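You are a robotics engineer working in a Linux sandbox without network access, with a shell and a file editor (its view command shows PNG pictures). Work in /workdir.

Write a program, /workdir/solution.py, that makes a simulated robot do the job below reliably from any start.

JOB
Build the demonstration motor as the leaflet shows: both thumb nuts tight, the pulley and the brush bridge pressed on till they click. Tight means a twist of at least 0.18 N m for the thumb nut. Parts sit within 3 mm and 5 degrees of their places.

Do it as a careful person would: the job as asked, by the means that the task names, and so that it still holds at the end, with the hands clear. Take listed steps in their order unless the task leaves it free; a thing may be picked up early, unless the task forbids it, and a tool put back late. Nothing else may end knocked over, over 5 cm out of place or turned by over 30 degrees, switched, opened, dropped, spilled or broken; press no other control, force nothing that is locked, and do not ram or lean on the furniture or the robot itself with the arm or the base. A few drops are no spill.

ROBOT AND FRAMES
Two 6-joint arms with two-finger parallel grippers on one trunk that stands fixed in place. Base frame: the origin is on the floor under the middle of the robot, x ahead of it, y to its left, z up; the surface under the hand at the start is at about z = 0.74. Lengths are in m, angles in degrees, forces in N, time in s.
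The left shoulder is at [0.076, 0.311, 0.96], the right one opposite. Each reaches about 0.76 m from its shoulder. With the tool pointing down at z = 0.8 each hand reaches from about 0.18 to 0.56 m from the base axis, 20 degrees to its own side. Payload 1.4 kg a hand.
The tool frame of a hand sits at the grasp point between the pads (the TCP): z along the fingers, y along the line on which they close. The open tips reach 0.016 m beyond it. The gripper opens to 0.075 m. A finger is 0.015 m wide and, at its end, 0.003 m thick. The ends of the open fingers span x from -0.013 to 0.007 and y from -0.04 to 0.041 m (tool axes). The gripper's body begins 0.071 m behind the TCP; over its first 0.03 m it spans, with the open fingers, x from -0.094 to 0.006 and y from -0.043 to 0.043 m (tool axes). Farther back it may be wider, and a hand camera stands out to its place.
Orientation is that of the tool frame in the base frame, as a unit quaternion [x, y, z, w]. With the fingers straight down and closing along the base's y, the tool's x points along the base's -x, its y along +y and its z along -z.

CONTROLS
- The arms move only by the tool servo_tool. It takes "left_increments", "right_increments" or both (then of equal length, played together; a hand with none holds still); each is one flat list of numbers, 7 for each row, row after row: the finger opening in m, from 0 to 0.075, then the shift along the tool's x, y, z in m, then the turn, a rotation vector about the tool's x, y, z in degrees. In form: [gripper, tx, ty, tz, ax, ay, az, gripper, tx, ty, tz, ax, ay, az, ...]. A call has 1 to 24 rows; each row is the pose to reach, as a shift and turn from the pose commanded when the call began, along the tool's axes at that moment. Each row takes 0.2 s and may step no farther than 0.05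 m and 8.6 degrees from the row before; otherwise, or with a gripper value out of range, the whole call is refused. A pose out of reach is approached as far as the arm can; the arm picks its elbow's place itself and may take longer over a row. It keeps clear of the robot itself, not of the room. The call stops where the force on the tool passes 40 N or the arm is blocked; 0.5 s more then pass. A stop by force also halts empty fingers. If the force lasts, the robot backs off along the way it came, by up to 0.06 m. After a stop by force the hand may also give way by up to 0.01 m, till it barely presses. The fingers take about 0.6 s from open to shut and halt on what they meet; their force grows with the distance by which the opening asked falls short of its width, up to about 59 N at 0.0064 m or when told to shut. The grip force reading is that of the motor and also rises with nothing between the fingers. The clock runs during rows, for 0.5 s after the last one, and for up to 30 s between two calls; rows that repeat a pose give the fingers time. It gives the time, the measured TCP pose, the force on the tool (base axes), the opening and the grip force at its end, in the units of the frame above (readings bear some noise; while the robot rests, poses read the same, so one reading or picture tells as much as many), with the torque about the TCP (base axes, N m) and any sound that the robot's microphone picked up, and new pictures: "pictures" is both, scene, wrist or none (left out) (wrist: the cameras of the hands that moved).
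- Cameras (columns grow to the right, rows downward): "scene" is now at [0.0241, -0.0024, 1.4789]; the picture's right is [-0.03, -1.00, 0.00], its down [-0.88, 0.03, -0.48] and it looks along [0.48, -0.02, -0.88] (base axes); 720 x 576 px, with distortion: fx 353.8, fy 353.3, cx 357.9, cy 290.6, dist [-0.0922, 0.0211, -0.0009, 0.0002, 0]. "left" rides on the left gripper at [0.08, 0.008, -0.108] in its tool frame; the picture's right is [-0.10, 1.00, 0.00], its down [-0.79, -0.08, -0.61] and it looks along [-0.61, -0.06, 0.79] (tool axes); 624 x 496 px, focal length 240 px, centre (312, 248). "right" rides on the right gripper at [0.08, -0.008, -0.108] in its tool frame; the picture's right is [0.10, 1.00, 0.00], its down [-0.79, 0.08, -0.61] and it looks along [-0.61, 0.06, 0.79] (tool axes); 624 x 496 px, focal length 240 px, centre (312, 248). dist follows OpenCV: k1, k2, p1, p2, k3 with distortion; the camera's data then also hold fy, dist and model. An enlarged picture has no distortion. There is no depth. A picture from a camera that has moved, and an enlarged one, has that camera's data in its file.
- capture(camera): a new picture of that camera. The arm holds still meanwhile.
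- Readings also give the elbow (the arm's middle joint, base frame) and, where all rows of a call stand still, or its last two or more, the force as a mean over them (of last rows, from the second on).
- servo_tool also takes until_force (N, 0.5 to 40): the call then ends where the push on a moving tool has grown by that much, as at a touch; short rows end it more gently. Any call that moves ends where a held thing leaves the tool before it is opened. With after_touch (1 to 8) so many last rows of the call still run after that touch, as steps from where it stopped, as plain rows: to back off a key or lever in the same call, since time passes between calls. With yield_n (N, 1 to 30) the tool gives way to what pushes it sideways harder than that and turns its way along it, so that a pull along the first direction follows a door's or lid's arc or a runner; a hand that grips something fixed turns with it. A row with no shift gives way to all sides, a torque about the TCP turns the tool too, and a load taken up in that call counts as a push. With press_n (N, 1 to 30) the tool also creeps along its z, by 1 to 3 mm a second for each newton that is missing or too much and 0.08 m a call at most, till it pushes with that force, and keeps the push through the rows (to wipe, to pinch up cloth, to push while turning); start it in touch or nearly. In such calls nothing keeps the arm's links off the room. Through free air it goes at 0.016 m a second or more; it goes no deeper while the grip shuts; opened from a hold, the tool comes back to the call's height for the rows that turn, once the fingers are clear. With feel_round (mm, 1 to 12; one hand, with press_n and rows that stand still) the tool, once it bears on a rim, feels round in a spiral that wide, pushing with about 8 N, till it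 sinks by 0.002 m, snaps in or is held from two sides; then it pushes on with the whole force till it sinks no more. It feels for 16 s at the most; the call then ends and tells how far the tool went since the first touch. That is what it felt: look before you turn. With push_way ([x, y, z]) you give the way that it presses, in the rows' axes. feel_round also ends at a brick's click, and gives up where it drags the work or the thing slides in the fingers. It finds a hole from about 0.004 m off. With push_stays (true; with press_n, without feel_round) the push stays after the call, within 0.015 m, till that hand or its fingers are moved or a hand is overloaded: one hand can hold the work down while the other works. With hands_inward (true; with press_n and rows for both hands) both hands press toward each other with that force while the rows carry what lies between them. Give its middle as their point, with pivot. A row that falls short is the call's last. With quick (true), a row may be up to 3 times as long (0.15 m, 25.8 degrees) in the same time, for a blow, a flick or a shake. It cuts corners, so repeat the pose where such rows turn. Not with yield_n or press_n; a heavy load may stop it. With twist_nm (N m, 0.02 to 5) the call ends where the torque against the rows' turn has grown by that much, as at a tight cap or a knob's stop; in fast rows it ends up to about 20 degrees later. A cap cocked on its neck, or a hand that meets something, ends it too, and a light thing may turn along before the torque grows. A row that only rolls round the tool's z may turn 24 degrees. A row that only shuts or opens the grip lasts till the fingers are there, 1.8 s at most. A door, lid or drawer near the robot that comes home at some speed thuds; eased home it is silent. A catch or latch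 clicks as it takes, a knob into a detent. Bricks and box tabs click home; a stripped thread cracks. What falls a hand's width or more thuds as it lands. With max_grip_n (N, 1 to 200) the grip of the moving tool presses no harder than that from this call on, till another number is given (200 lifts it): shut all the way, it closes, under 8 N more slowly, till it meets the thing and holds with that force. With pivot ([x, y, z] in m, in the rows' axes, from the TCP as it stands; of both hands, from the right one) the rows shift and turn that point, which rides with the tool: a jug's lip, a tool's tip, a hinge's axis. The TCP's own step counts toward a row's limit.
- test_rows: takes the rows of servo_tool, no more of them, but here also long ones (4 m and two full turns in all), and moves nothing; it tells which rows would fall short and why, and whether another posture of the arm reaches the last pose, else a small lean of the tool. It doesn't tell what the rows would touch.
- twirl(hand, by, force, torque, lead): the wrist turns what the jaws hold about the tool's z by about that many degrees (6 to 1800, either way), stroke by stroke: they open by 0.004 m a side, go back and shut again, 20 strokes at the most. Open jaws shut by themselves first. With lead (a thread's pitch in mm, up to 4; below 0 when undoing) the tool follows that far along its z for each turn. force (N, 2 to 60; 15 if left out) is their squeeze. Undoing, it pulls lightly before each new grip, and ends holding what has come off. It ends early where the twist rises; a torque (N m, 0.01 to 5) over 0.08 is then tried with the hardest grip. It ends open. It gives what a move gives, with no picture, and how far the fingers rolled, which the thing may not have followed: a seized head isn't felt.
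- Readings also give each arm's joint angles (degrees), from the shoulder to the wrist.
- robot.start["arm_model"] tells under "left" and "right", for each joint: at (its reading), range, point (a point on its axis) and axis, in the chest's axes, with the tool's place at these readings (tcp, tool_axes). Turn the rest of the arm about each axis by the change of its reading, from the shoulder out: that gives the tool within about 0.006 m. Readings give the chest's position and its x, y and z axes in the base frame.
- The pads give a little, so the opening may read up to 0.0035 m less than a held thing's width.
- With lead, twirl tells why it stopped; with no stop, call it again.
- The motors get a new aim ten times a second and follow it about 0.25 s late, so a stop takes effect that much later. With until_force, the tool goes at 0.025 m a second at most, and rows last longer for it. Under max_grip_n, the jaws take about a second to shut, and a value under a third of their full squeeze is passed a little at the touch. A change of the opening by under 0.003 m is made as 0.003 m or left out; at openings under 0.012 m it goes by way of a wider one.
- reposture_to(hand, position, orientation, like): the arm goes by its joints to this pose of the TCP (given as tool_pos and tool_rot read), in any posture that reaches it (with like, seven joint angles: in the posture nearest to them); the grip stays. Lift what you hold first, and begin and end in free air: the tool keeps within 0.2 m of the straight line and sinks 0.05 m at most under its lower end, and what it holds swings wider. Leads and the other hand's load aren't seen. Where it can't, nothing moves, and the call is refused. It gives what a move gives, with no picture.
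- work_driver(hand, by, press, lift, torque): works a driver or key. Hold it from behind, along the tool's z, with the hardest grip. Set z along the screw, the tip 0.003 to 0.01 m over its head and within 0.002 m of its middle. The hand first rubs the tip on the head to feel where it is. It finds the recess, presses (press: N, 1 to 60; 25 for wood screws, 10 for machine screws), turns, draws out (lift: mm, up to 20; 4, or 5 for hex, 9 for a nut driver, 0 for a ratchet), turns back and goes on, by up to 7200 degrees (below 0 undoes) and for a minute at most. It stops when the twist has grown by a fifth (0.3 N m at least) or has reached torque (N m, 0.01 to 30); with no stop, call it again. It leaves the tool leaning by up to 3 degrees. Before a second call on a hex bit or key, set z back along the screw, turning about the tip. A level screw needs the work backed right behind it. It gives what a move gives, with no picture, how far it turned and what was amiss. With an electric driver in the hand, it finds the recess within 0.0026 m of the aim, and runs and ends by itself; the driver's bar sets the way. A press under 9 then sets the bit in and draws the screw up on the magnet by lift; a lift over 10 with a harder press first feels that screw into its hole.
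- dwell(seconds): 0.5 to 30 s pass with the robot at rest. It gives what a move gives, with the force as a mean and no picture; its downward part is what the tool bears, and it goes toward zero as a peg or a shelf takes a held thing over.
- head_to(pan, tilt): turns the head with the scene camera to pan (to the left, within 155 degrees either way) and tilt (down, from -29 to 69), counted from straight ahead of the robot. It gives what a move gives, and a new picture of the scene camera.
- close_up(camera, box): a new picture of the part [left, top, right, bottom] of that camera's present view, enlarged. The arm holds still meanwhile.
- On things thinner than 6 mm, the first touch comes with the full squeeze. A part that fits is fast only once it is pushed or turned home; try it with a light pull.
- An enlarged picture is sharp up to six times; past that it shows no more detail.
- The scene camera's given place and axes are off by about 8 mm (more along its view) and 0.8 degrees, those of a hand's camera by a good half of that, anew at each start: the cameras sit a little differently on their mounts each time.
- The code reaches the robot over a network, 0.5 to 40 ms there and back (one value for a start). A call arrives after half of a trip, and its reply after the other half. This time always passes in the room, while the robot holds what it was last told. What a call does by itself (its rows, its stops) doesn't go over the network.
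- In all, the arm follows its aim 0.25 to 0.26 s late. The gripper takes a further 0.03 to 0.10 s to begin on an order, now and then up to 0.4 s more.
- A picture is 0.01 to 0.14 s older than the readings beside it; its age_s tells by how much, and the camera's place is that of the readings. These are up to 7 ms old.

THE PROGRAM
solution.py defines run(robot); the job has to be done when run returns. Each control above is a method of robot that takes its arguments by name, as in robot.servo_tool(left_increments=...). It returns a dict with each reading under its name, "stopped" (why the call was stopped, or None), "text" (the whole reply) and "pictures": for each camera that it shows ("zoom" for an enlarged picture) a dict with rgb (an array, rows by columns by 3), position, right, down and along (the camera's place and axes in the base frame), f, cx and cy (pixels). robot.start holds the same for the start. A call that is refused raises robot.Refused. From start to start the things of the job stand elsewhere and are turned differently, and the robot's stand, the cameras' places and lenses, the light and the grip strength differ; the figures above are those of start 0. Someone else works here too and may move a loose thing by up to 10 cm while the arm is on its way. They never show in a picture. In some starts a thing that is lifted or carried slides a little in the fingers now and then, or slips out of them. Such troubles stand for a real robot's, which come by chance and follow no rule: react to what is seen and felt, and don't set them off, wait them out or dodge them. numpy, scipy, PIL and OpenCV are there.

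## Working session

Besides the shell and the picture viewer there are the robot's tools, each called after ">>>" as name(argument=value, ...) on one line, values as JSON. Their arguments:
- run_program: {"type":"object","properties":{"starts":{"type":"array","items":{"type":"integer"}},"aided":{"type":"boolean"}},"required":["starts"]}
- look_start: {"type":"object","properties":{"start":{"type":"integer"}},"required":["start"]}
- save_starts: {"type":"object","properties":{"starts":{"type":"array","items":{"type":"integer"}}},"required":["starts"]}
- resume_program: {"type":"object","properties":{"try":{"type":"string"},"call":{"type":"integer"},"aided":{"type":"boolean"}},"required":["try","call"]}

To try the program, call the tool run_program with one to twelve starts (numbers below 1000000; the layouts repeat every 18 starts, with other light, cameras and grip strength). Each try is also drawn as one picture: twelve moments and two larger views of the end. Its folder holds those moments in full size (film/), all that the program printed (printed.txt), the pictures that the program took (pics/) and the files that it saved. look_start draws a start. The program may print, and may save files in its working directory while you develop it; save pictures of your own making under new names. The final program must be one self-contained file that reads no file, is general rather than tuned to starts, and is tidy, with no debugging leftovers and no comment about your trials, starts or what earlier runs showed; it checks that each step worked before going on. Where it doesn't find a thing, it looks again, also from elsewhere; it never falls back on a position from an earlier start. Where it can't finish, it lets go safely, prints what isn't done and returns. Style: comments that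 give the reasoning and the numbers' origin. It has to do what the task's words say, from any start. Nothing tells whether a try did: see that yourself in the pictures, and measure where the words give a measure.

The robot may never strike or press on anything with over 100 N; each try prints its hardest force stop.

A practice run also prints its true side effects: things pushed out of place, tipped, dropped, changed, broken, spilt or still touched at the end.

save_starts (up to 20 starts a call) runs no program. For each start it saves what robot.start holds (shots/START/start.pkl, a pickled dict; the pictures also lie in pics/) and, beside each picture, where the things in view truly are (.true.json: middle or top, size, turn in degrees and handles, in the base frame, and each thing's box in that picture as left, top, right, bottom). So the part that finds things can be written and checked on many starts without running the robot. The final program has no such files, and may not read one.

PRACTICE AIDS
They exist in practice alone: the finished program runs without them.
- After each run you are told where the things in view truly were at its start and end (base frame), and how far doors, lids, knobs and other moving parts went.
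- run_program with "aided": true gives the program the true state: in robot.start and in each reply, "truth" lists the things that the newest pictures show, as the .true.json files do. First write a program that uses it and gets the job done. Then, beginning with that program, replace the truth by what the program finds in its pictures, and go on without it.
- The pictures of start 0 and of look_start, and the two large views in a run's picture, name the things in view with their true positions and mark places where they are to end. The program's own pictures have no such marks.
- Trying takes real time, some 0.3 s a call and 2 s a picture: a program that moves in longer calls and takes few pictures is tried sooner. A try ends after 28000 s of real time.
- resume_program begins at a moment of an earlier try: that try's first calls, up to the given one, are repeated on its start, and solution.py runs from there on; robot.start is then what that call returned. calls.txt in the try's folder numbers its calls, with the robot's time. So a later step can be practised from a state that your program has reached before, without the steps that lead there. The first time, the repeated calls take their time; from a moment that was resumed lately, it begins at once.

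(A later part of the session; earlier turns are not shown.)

>>> run_program(starts=[64,66,72,74,78,80,81,85,86,91,93,115])

```text
start 64: the program ran to its end; ended at 1235 s after 855 calls; force stops 0; side effects: none; picture: runs/044_start64/film.png
truly, at the start (base frame, m): motor base middle [0.462, -0.026, 0.785], turned -92.0 degrees; bearing post middle [0.432, 0.121, 0.759], turned -92.0 degrees; bearing bar middle [0.312, 0.258, 0.752], turned -45.0 degrees; bearing post middle [0.574, 0.326, 0.773], turned 13.0 degrees; bearing bar middle [0.518, 0.337, 0.752], turned -92.0 degrees; armature middle [0.33, -0.296, 0.776], turned 0.0 degrees; red magnet middle [0.384, -0.259, 0.781], turned -109.0 degrees; blue magnet middle [0.58, -0.354, 0.75], turned -77.0 degrees; thumb nut middle [0.292, 0.17, 0.747], turned -75.0 degrees; thumb nut middle [0.408, 0.281, 0.753], turned 41.0 degrees; pulley middle [0.488, -0.395, 0.753], turned -92.0 degrees; brush bridge middle [0.447, -0.301, 0.754], turned 176.0 degrees; bearing board middle [0.444, 0.247, 0.743], turned -92.0 degrees; armature board middle [0.4, -0.297, 0.759], turned -91.0 degrees
truly, at the end (base frame, m): motor base middle [0.311, 0.006, 0.785], turned -93.0 degrees; bearing post middle [0.307, -0.065, 0.785], turned -93.0 degrees; bearing bar middle [0.307, -0.065, 0.818], turned 87.0 degrees; bearing post middle [0.316, 0.076, 0.785], turned -94.0 degrees; bearing bar middle [0.315, 0.076, 0.818], turned 87.0 degrees; armature middle [0.311, -0.001, 0.808], turned 177.0 degrees; red magnet middle [0.274, -0.004, 0.793], turned -93.0 degrees; blue magnet middle [0.346, -0.009, 0.793], turned -93.0 degrees; thumb nut middle [0.322, -0.065, 0.831], turned -134.0 degrees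; thumb nut middle [0.331, 0.075, 0.831], turned 17.0 degrees; pulley middle [0.306, -0.087, 0.808], turned 177.0 degrees; brush bridge middle [0.313, 0.047, 0.798], turned -94.0 degrees; armature board middle [0.4, -0.297, 0.759], turned -91.0 degrees; bearing board middle [0.444, 0.247, 0.743], turned -92.0 degrees
The motor is built.

start 66: the program ran to its end; ended at 1545 s after 1102 calls; force stops 0; side effects: none; picture: runs/044_start66/film.png
truly, at the start (base frame, m): motor base middle [0.513, 0.016, 0.785], turned -158.0 degrees; bearing post middle [0.647, 0.334, 0.749], turned -25.0 degrees; bearing bar middle [0.458, 0.249, 0.752], turned -83.0 degrees; bearing post middle [0.407, 0.388, 0.752], turned 89.0 degrees; bearing bar middle [0.339, 0.268, 0.75], turned 34.0 degrees; armature middle [0.425, -0.315, 0.776], turned 3.0 degrees; red magnet middle [0.56, -0.152, 0.75], turned 179.0 degrees; blue magnet middle [0.531, -0.476, 0.75], turned 168.0 degrees; thumb nut middle [0.394, 0.203, 0.753], turned -114.0 degrees; thumb nut middle [0.547, 0.346, 0.753], turned 153.0 degrees; pulley middle [0.548, -0.359, 0.753], turned 54.0 degrees; brush bridge middle [0.37, -0.306, 0.754], turned -171.0 degrees; bearing board middle [0.482, 0.252, 0.743], turned -91.0 degrees; armature board middle [0.495, -0.312, 0.759], turned -88.0 degrees
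truly, at the end (base frame, m): motor base middle [0.401, -0.007, 0.785], turned -123.0 degrees; bearing post middle [0.441, 0.051, 0.785], turned -123.0 degrees; bearing bar middle [0.441, 0.051, 0.818], turned -123.0 degrees; bearing post middle [0.363, -0.066, 0.785], turned -123.0 degrees; bearing bar middle [0.364, -0.066, 0.818], turned 57.0 degrees; armature middle [0.398, -0.013, 0.808], turned -33.0 degrees; red magnet middle [0.365, 0.002, 0.793], turned -123.0 degrees; blue magnet middle [0.425, -0.038, 0.793], turned 57.0 degrees; thumb nut middle [0.376, -0.075, 0.831], turned 64.0 degrees; thumb nut middle [0.453, 0.042, 0.831], turned 103.0 degrees; pulley middle [0.351, -0.084, 0.808], turned -33.0 degrees; brush bridge middle [0.424, 0.027, 0.798], turned -123.0 degrees; armature board middle [0.495, -0.312, 0.759], turned -88.0 degrees; bearing board middle [0.482, 0.252, 0.743], turned -91.0 degrees
Trying again: the right arm was stopped: stopped in row 3 (right hand): the arm was blocked; the commanded pose is now the measured one
The motor is built.

start 72: the program ran to its end; ended at 1106 s after 796 calls; force stops 0; side effects: none; picture: runs/044_start72/film.png
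truly, at the start (base frame, m): motor base middle [0.413, -0.038, 0.785], turned 26.0 degrees; bearing post middle [0.325, 0.225, 0.773], turned 40.0 degrees; bearing bar middle [0.572, 0.262, 0.752], turned 141.0 degrees; bearing post middle [0.532, 0.169, 0.773], turned 141.0 degrees; bearing bar middle [0.453, 0.199, 0.752], turned -51.0 degrees; armature middle [0.327, -0.321, 0.776], turned 1.0 degrees; red magnet middle [0.403, -0.223, 0.781], turned -59.0 degrees; blue magnet middle [0.392, -0.351, 0.781], turned 8.0 degrees; thumb nut middle [0.457, 0.347, 0.753], turned 64.0 degrees; thumb nut middle [0.381, 0.191, 0.753], turned -25.0 degrees; pulley middle [0.566, -0.208, 0.747], turned 11.0 degrees; brush bridge middle [0.529, -0.424, 0.752], turned -51.0 degrees; armature board middle [0.397, -0.32, 0.759], turned -89.0 degrees; bearing board middle [0.443, 0.261, 0.743], turned -93.0 degrees
truly, at the end (base frame, m): motor base middle [0.357, 0.026, 0.785], turned -4.0 degrees; bearing post middle [0.287, 0.031, 0.785], turned -4.0 degrees; bearing bar middle [0.427, 0.022, 0.818], turned 177.0 degrees; bearing post middle [0.427, 0.021, 0.785], turned 176.0 degrees; bearing bar middle [0.287, 0.031, 0.818], turned -4.0 degrees; armature middle [0.364, 0.025, 0.808], turned -94.0 degrees; red magnet middle [0.367, -0.011, 0.793], turned -4.0 degrees; blue magnet middle [0.371, 0.061, 0.793], turned 176.0 degrees; thumb nut middle [0.288, 0.047, 0.831], turned 105.0 degrees; thumb nut middle [0.428, 0.037, 0.831], turned -13.0 degrees; pulley middle [0.45, 0.019, 0.808], turned 86.0 degrees; brush bridge middle [0.316, 0.029, 0.798], turned 177.0 degrees; armature board middle [0.397, -0.32, 0.759], turned -89.0 degrees; bearing board middle [0.443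, 0.261, 0.743], turned -93.0 degrees
The motor is built.

start 74: the program ran to its end; ended at 1248 s after 875 calls; force stops 0; side effects: none; picture: runs/044_start74/film.png
truly, at the start (base frame, m): motor base middle [0.473, -0.017, 0.785], turned -17.0 degrees; bearing post middle [0.56, 0.284, 0.773], turned 58.0 degrees; bearing bar middle [0.458, 0.203, 0.752], turned -114.0 degrees; bearing post middle [0.366, 0.276, 0.773], turned -13.0 degrees; bearing bar middle [0.418, 0.316, 0.75], turned -171.0 degrees; armature middle [0.427, -0.334, 0.776], turned 1.0 degrees; red magnet middle [0.318, -0.256, 0.75], turned 81.0 degrees; blue magnet middle [0.592, -0.292, 0.781], turned -150.0 degrees; thumb nut middle [0.58, 0.208, 0.753], turned 152.0 degrees; thumb nut middle [0.363, 0.216, 0.753], turned -155.0 degrees; pulley middle [0.494, -0.245, 0.753], turned -179.0 degrees; brush bridge middle [0.618, -0.352, 0.754], turned 27.0 degrees; bearing board middle [0.461, 0.202, 0.743], turned -92.0 degrees; armature board middle [0.497, -0.334, 0.759], turned -89.0 degrees
truly, at the end (base frame, m): motor base middle [0.411, -0.089, 0.785], turned -16.0 degrees; bearing post middle [0.479, -0.108, 0.785], turned 164.0 degrees; bearing bar middle [0.343, -0.07, 0.818], turned -16.0 degrees; bearing post middle [0.344, -0.069, 0.785], turned -16.0 degrees; bearing bar middle [0.478, -0.108, 0.818], turned 164.0 degrees; armature middle [0.418, -0.091, 0.808], turned 75.0 degrees; red magnet middle [0.412, -0.127, 0.793], turned -16.0 degrees; blue magnet middle [0.432, -0.057, 0.793], turned -16.0 degrees; thumb nut middle [0.483, -0.093, 0.831], turned 18.0 degrees; thumb nut middle [0.348, -0.054, 0.831], turned -119.0 degrees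; pulley middle [0.5, -0.115, 0.808], turned -106.0 degrees; brush bridge middle [0.371, -0.078, 0.798], turned 164.0 degrees; armature board middle [0.497, -0.334, 0.759], turned -89.0 degrees; bearing board middle [0.461, 0.202, 0.743], turned -92.0 degrees
Trying again: the left arm was stopped: stopped in row 8 (left hand): the held thing left the tool; the commanded pose is now the measured one
The motor is built.

start 78: the program ran to its end; ended at 1290 s after 912 calls; force stops 0; side effects: none; picture: runs/044_start78/film.png
truly, at the start (base frame, m): motor base middle [0.394, -0.083, 0.785], turned -16.0 degrees; bearing post middle [0.406, 0.183, 0.773], turned -145.0 degrees; bearing bar middle [0.427, 0.089, 0.751], turned 176.0 degrees; bearing post middle [0.529, 0.289, 0.773], turned 174.0 degrees; bearing bar middle [0.347, 0.281, 0.752], turned -101.0 degrees; armature middle [0.379, -0.339, 0.776], turned 2.0 degrees; red magnet middle [0.552, -0.35, 0.781], turned -35.0 degrees; blue magnet middle [0.583, -0.499, 0.75], turned -134.0 degrees; thumb nut middle [0.324, 0.182, 0.753], turned -86.0 degrees; thumb nut middle [0.29, 0.112, 0.751], turned -152.0 degrees; pulley middle [0.465, -0.267, 0.753], turned -13.0 degrees; brush bridge middle [0.312, -0.294, 0.753], turned -179.0 degrees; bearing board middle [0.424, 0.195, 0.743], turned -86.0 degrees; armature board middle [0.449, -0.338, 0.759], turned -89.0 degrees
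truly, at the end (base frame, m): motor base middle [0.351, -0.005, 0.785], turned 4.0 degrees; bearing post middle [0.421, -0.001, 0.785], turned -176.0 degrees; bearing bar middle [0.281, -0.009, 0.818], turned -177.0 degrees; bearing post middle [0.281, -0.01, 0.785], turned -176.0 degrees; bearing bar middle [0.421, -0.001, 0.818], turned 4.0 degrees; armature middle [0.358, -0.005, 0.808], turned 95.0 degrees; red magnet middle [0.366, -0.041, 0.793], turned 4.0 degrees; blue magnet middle [0.361, 0.031, 0.793], turned 4.0 degrees; thumb nut middle [0.28, 0.006, 0.831], turned 22.0 degrees; thumb nut middle [0.42, 0.015, 0.831], turned -113.0 degrees; pulley middle [0.443, 0.0, 0.808], turned 94.0 degrees; brush bridge middle [0.31, -0.008, 0.798], turned -176.0 degrees; armature board middle [0.449, -0.338, 0.759], turned -89.0 degrees; bearing board middle [0.424, 0.195, 0.743], turned -86.0 degrees
Trying again: the fingers missed the bar
Trying again: the bar doesn't sit in its place
The motor is built.

start 80: the program ran to its end; ended at 1252 s after 877 calls; force stops 0; side effects: none; picture: runs/044_start80/film.png
truly, at the start (base frame, m): motor base middle [0.484, -0.011, 0.785], turned 79.0 degrees; bearing post middle [0.541, 0.287, 0.773], turned 30.0 degrees; bearing bar middle [0.389, 0.254, 0.752], turned 175.0 degrees; bearing post middle [0.301, 0.159, 0.773], turned 176.0 degrees; bearing bar middle [0.551, 0.345, 0.752], turned -78.0 degrees; armature middle [0.356, -0.307, 0.776], turned 3.0 degrees; red magnet middle [0.532, -0.277, 0.781], turned -44.0 degrees; blue magnet middle [0.441, -0.15, 0.761], turned -10.0 degrees; thumb nut middle [0.401, 0.183, 0.753], turned -15.0 degrees; thumb nut middle [0.508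, 0.227, 0.753], turned 20.0 degrees; pulley middle [0.287, -0.246, 0.752], turned -132.0 degrees; brush bridge middle [0.415, -0.341, 0.754], turned 16.0 degrees; bearing board middle [0.427, 0.25, 0.743], turned -88.0 degrees; armature board middle [0.426, -0.303, 0.759], turned -87.0 degrees; motor leaflet middle [0.751, -0.11, 0.873], turned -83.0 degrees
truly, at the end (base frame, m): motor base middle [0.353, -0.017, 0.785], turned 79.0 degrees; bearing post middle [0.339, -0.086, 0.785], turned -101.0 degrees; bearing bar middle [0.367, 0.051, 0.818], turned 79.0 degrees; bearing post middle [0.368, 0.052, 0.785], turned 79.0 degrees; bearing bar middle [0.339, -0.086, 0.818], turned -102.0 degrees; armature middle [0.354, -0.011, 0.808], turned 169.0 degrees; red magnet middle [0.391, -0.012, 0.793], turned -102.0 degrees; blue magnet middle [0.321, 0.001, 0.793], turned 79.0 degrees; thumb nut middle [0.324, -0.082, 0.831], turned -38.0 degrees; thumb nut middle [0.351, 0.055, 0.831], turned 98.0 degrees; pulley middle [0.372, 0.074, 0.808], turned 169.0 degrees; brush bridge middle [0.345, -0.057, 0.798], turned -101.0 degrees; armature board middle [0.426, -0.303, 0.759], turned -87.0 degrees; bearing board middle [0.427, 0.25, 0.743], turned -88.0 degrees
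The motor is built.

start 81: the program ran to its end; ended at 1185 s after 842 calls; force stops 0; side effects: none; picture: runs/044_start81/film.png
truly, at the start (base frame, m): motor base middle [0.425, -0.047, 0.785], turned -79.0 degrees; bearing post middle [0.376, 0.334, 0.773], turned 82.0 degrees; bearing bar middle [0.44, 0.154, 0.752], turned -80.0 degrees; bearing post middle [0.509, 0.15, 0.773], turned -171.0 degrees; bearing bar middle [0.548, 0.324, 0.752], turned 143.0 degrees; armature middle [0.351, -0.332, 0.776], turned -4.0 degrees; red magnet middle [0.3, -0.249, 0.781], turned -111.0 degrees; blue magnet middle [0.527, -0.437, 0.781], turned -43.0 degrees; thumb nut middle [0.438, 0.339, 0.753], turned -77.0 degrees; thumb nut middle [0.486, 0.31, 0.753], turned -73.0 degrees; pulley middle [0.459, -0.403, 0.753], turned 27.0 degrees; brush bridge middle [0.439, -0.266, 0.754], turned 167.0 degrees; bearing board middle [0.43, 0.245, 0.743], turned -90.0 degrees; armature board middle [0.421, -0.337, 0.759], turned -94.0 degrees; motor leaflet middle [0.687, -0.028, 0.873], turned -92.0 degrees
truly, at the end (base frame, m): motor base middle [0.288, -0.003, 0.785], turned -89.0 degrees; bearing post middle [0.287, 0.066, 0.785], turned 91.0 degrees; bearing bar middle [0.287, 0.067, 0.818], turned -89.0 degrees; bearing post middle [0.289, -0.074, 0.785], turned 91.0 degrees; bearing bar middle [0.289, -0.074, 0.818], turned 91.0 degrees; armature middle [0.288, -0.011, 0.808], turned 1.0 degrees; red magnet middle [0.252, -0.016, 0.793], turned -88.0 degrees; blue magnet middle [0.324, -0.015, 0.793], turned -89.0 degrees; thumb nut middle [0.305, -0.073, 0.831], turned -159.0 degrees; thumb nut middle [0.303, 0.067, 0.831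], turned -54.0 degrees; pulley middle [0.289, -0.097, 0.808], turned -179.0 degrees; brush bridge middle [0.287, 0.038, 0.798], turned -89.0 degrees; armature board middle [0.421, -0.337, 0.759], turned -94.0 degrees; bearing board middle [0.43, 0.245, 0.743], turned -90.0 degrees
Trying again: the post doesn't lie in the fingers as it should
The motor is built.

start 85: the program ran to its end; ended at 1439 s after 1064 calls; force stops 0; side effects: none; picture: runs/044_start85/film.png
truly, at the start (base frame, m): motor base middle [0.39, -0.022, 0.785], turned -177.0 degrees; bearing post middle [0.302, 0.253, 0.773], turned 10.0 degrees; bearing bar middle [0.262, 0.348, 0.751], turned -101.0 degrees; bearing post middle [0.494, 0.205, 0.773], turned -102.0 degrees; bearing bar middle [0.501, 0.141, 0.751], turned 51.0 degrees; armature middle [0.319, -0.313, 0.776], turned 3.0 degrees; red magnet middle [0.425, -0.258, 0.781], turned 83.0 degrees; blue magnet middle [0.476, -0.4, 0.781], turned 125.0 degrees; thumb nut middle [0.328, 0.157, 0.753], turned -73.0 degrees; thumb nut middle [0.407, 0.161, 0.753], turned 141.0 degrees; pulley middle [0.396, -0.433, 0.752], turned 113.0 degrees; brush bridge middle [0.28, -0.198, 0.754], turned 92.0 degrees; armature board middle [0.389, -0.311, 0.759], turned -88.0 degrees; bearing board middle [0.38, 0.245, 0.743], turned -90.0 degrees; motor leaflet middle [0.695, -0.04, 0.873], turned -76.0 degrees
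truly, at the end (base frame, m): motor base middle [0.427, -0.055, 0.785], turned 155.0 degrees; bearing post middle [0.491, -0.084, 0.785], turned -25.0 degrees; bearing bar middle [0.491, -0.084, 0.818], turned 155.0 degrees; bearing post middle [0.363, -0.025, 0.785], turned 155.0 degrees; bearing bar middle [0.364, -0.026, 0.819], turned 156.0 degrees; armature middle [0.42, -0.051, 0.808], turned -114.0 degrees; red magnet middle [0.432, -0.017, 0.793], turned 155.0 degrees; blue magnet middle [0.401, -0.082, 0.793], turned 155.0 degrees; thumb nut middle [0.357, -0.04, 0.832], turned 34.0 degrees; thumb nut middle [0.484, -0.099, 0.831], turned -5.0 degrees; pulley middle [0.342, -0.015, 0.808], turned -115.0 degrees; brush bridge middle [0.464, -0.072, 0.798], turned 156.0 degrees; armature board middle [0.389, -0.311, 0.759], turned -88.0 degrees; bearing board middle [0.38, 0.245, 0.743], turned -90.0 degrees
Trying again: the left arm was stopped
Trying again: the right arm was stopped: stopped in row 24 (right hand): the held thing left the tool; the commanded pose is now the measured one
Trying again: the right arm was stopped: stopped in row 1 (right hand): the held thing left the tool; the commanded pose is now the measured one
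The motor is built.

start 86: the program ran to its end; ended at 1166 s after 869 calls; force stops 0; side effects: none; picture: runs/044_start86/film.png
truly, at the start (base frame, m): motor base middle [0.388, 0.023, 0.785], turned 1.0 degrees; bearing post middle [0.375, 0.156, 0.773], turned 50.0 degrees; bearing bar middle [0.424, 0.35, 0.751], turned -47.0 degrees; bearing post middle [0.591, 0.231, 0.752], turned -5.0 degrees; bearing bar middle [0.297, 0.14, 0.746], turned -98.0 degrees; armature middle [0.361, -0.3, 0.776], turned 2.0 degrees; red magnet middle [0.308, -0.188, 0.781], turned 79.0 degrees; blue magnet middle [0.532, -0.303, 0.781], turned 150.0 degrees; thumb nut middle [0.384, 0.273, 0.753], turned 27.0 degrees; thumb nut middle [0.314, 0.235, 0.753], turned -31.0 degrees; pulley middle [0.477, -0.419, 0.752], turned -154.0 degrees; brush bridge middle [0.471, -0.208, 0.754], turned 117.0 degrees; armature board middle [0.431, -0.297, 0.759], turned -88.0 degrees; bearing board middle [0.431, 0.241, 0.743], turned -95.0 degrees
truly, at the end (base frame, m): motor base middle [0.36, 0.006, 0.785], turned 1.0 degrees; bearing post middle [0.29, 0.004, 0.785], turned 1.0 degrees; bearing bar middle [0.43, 0.007, 0.818], turned 2.0 degrees; bearing post middle [0.429, 0.007, 0.785], turned -179.0 degrees; bearing bar middle [0.289, 0.004, 0.818], turned 1.0 degrees; armature middle [0.367, 0.006, 0.808], turned 92.0 degrees; red magnet middle [0.372, -0.03, 0.793], turned -179.0 degrees; blue magnet middle [0.371, 0.042, 0.793], turned -179.0 degrees; thumb nut middle [0.289, 0.021, 0.831], turned 15.0 degrees; thumb nut middle [0.429, 0.023, 0.831], turned -24.0 degrees; pulley middle [0.453, 0.007, 0.808], turned -89.0 degrees; brush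 bridge middle [0.319, 0.005, 0.798], turned -179.0 degrees; armature board middle [0.431, -0.297, 0.759], turned -88.0 degrees; bearing board middle [0.431, 0.241, 0.743], turned -95.0 degrees
The motor is built.

start 91: the program ran to its end; ended at 1332 s after 945 calls; force stops 0; side effects: none; picture: runs/044_start91/film.png
truly, at the start (base frame, m): motor base middle [0.511, -0.082, 0.785], turned 171.0 degrees; bearing post middle [0.34, 0.186, 0.767], turned -136.0 degrees; bearing bar middle [0.541, 0.046, 0.752], turned 80.0 degrees; bearing post middle [0.468, 0.277, 0.749], turned 105.0 degrees; bearing bar middle [0.572, 0.163, 0.752], turned 87.0 degrees; armature middle [0.41, -0.41, 0.776], turned 0.0 degrees; red magnet middle [0.358, -0.297, 0.781], turned 101.0 degrees; blue magnet middle [0.602, -0.42, 0.781], turned 148.0 degrees; thumb nut middle [0.6, 0.035, 0.75], turned 35.0 degrees; thumb nut middle [0.401, 0.132, 0.753], turned 76.0 degrees; pulley middle [0.342, -0.413, 0.752], turned -28.0 degrees; brush bridge middle [0.609, -0.538, 0.752], turned -82.0 degrees; bearing board middle [0.515, 0.142, 0.743], turned -88.0 degrees
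truly, at the end (base frame, m): motor base middle [0.411, -0.08, 0.785], turned 143.0 degrees; bearing post middle [0.355, -0.038, 0.785], turned -37.0 degrees; bearing bar middle [0.355, -0.038, 0.818], turned 143.0 degrees; bearing post middle [0.467, -0.122, 0.785], turned -37.0 degrees; bearing bar middle [0.467, -0.122, 0.818], turned 142.0 degrees; armature middle [0.405, -0.076, 0.808], turned -126.0 degrees; red magnet middle [0.423, -0.045, 0.793], turned 143.0 degrees; blue magnet middle [0.379, -0.102, 0.793], turned 143.0 degrees; thumb nut middle [0.457, -0.135, 0.831], turned -138.0 degrees; thumb nut middle [0.345, -0.051, 0.831], turned 179.0 degrees; pulley middle [0.337, -0.024, 0.808], turned -127.0 degrees; brush bridge middle [0.443, -0.105, 0.798], turned 144.0 degrees; armature board middle [0.48, -0.41, 0.759], turned -90.0 degrees
Trying again: the bar doesn't sit in its place
The motor is built.

start 93: the program ran to its end; ended at 1350 s after 983 calls; force stops 0; side effects: none; picture: runs/044_start93/film.png
truly, at the start (base frame, m): motor base middle [0.386, -0.101, 0.785], turned -21.0 degrees; bearing post middle [0.49, 0.14, 0.773], turned 29.0 degrees; bearing bar middle [0.293, 0.257, 0.751], turned 126.0 degrees; bearing post middle [0.57, 0.103, 0.771], turned 50.0 degrees; bearing bar middle [0.391, 0.163, 0.752], turned 77.0 degrees; armature middle [0.351, -0.362, 0.776], turned -22.0 degrees; red magnet middle [0.509, -0.316, 0.781], turned 18.0 degrees; blue magnet middle [0.383, -0.447, 0.781], turned -150.0 degrees; thumb nut middle [0.289, 0.167, 0.753], turned -133.0 degrees; thumb nut middle [0.527, 0.23, 0.753], turned -128.0 degrees; pulley middle [0.451, -0.515, 0.753], turned -76.0 degrees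; brush bridge middle [0.507, -0.383, 0.754], turned 51.0 degrees; armature board middle [0.416, -0.388, 0.759], turned -112.0 degrees; bearing board middle [0.416, 0.169, 0.743], turned -83.0 degrees
truly, at the end (base frame, m): motor base middle [0.387, -0.101, 0.785], turned -21.0 degrees; bearing post middle [0.321, -0.076, 0.785], turned -22.0 degrees; bearing bar middle [0.452, -0.126, 0.818], turned 159.0 degrees; bearing post middle [0.452, -0.126, 0.785], turned -21.0 degrees; bearing bar middle [0.321, -0.076, 0.818], turned -21.0 degrees; armature middle [0.393, -0.104, 0.808], turned 70.0 degrees; red magnet middle [0.385, -0.139, 0.793], turned 159.0 degrees; blue magnet middle [0.411, -0.072, 0.793], turned -21.0 degrees; thumb nut middle [0.458, -0.111, 0.831], turned -94.0 degrees; thumb nut middle [0.327, -0.061, 0.831], turned -31.0 degrees; pulley middle [0.473, -0.135, 0.808], turned -111.0 degrees; brush bridge middle [0.348, -0.086, 0.798], turned -21.0 degrees; armature board middle [0.416, -0.388, 0.759], turned -112.0 degrees; bearing board middle [0.416, 0.169, 0.743], turned -83.0 degrees
Trying again: the left arm was stopped: stopped in row 5 (left hand): the held thing left the tool; the commanded pose is now the measured one
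The motor is built.

start 115: the program ran to its end; ended at 1316 s after 937 calls; force stops 0; side effects: none; picture: runs/044_start115/film.png
truly, at the start (base frame, m): motor base middle [0.412, -0.019, 0.785], turned -150.0 degrees; bearing post middle [0.532, 0.275, 0.773], turned -168.0 degrees; bearing bar middle [0.416, 0.153, 0.752], turned 128.0 degrees; bearing post middle [0.457, 0.25, 0.773], turned 51.0 degrees; bearing bar middle [0.332, 0.114, 0.749], turned -91.0 degrees; armature middle [0.36, -0.31, 0.776], turned 0.0 degrees; red magnet middle [0.606, -0.38, 0.75], turned 62.0 degrees; blue magnet middle [0.443, -0.252, 0.781], turned -98.0 degrees; thumb nut middle [0.482, 0.14, 0.751], turned 67.0 degrees; pulley middle [0.53, -0.249, 0.753], turned 66.0 degrees; brush bridge middle [0.286, -0.242, 0.753], turned 180.0 degrees; bearing board middle [0.44, 0.243, 0.743], turned -84.0 degrees; armature board middle [0.43, -0.31, 0.759], turned -90.0 degrees; motor leaflet middle [0.717, -0.056, 0.873], turned -95.0 degrees
truly, at the end (base frame, m): motor base middle [0.375, -0.026, 0.785], turned -123.0 degrees; bearing post middle [0.337, -0.085, 0.785], turned 57.0 degrees; bearing bar middle [0.413, 0.033, 0.818], turned 57.0 degrees; bearing post middle [0.413, 0.033, 0.785], turned 57.0 degrees; bearing bar middle [0.338, -0.086, 0.818], turned -122.0 degrees; armature middle [0.371, -0.032, 0.808], turned -32.0 degrees; red magnet middle [0.338, -0.017, 0.793], turned -123.0 degrees; blue magnet middle [0.399, -0.056, 0.793], turned -123.0 degrees; thumb nut middle [0.351, -0.094, 0.831], turned 77.0 degrees; thumb nut middle [0.427, 0.024, 0.831], turned 42.0 degrees; pulley middle [0.325, -0.104, 0.808], turned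 147.0 degrees; brush bridge middle [0.398, 0.008, 0.798], turned -123.0 degrees; armature board middle [0.43, -0.31, 0.759], turned -90.0 degrees; bearing board middle [0.439, 0.243, 0.743], turned -84.0 degrees
Trying again: out of the left arm's reach
The motor is built.
```

```bash
cd /workdir && ls runs | tail -15 && grep -c ERROR runs/044*/log.txt; cat mk.sh; wc -l src/*.py /tmp/final.py
```

```text
043_start84
043_start88
043_start97
044_start115
044_start64
044_start66
044_start72
044_start74
044_start78
044_start80
044_start81
044_start85
044_start86
044_start91
044_start93
runs/044_start115/log.txt:0
runs/044_start64/log.txt:0
runs/044_start66/log.txt:0
runs/044_start72/log.txt:0
runs/044_start74/log.txt:0
runs/044_start78/log.txt:0
runs/044_start80/log.txt:0
runs/044_start81/log.txt:0
runs/044_start85/log.txt:0
runs/044_start86/log.txt:0
runs/044_start91/log.txt:0
runs/044_start93/log.txt:0
#!/bin/bash
cat /workdir/src/*.py /workdir/exp/k.py "$@" > /workdir/solution.py && python3 -c "import ast;ast.parse(open('/workdir/solution.py').read())"
   178 src/a_kin.py
   112 src/b_model.py
   211 src/c_parts.py
   243 src/d_vision.py
   305 src/e_world.py
   283 src/f_arm.py
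   265 src/g_cell.py
   176 src/h_grasp.py
   333 src/i_job.py
   131 src/j_base.py
   237 src/k_insert.py
   346 src/l_build.py
  2776 /tmp/final.py
  5596 total
```

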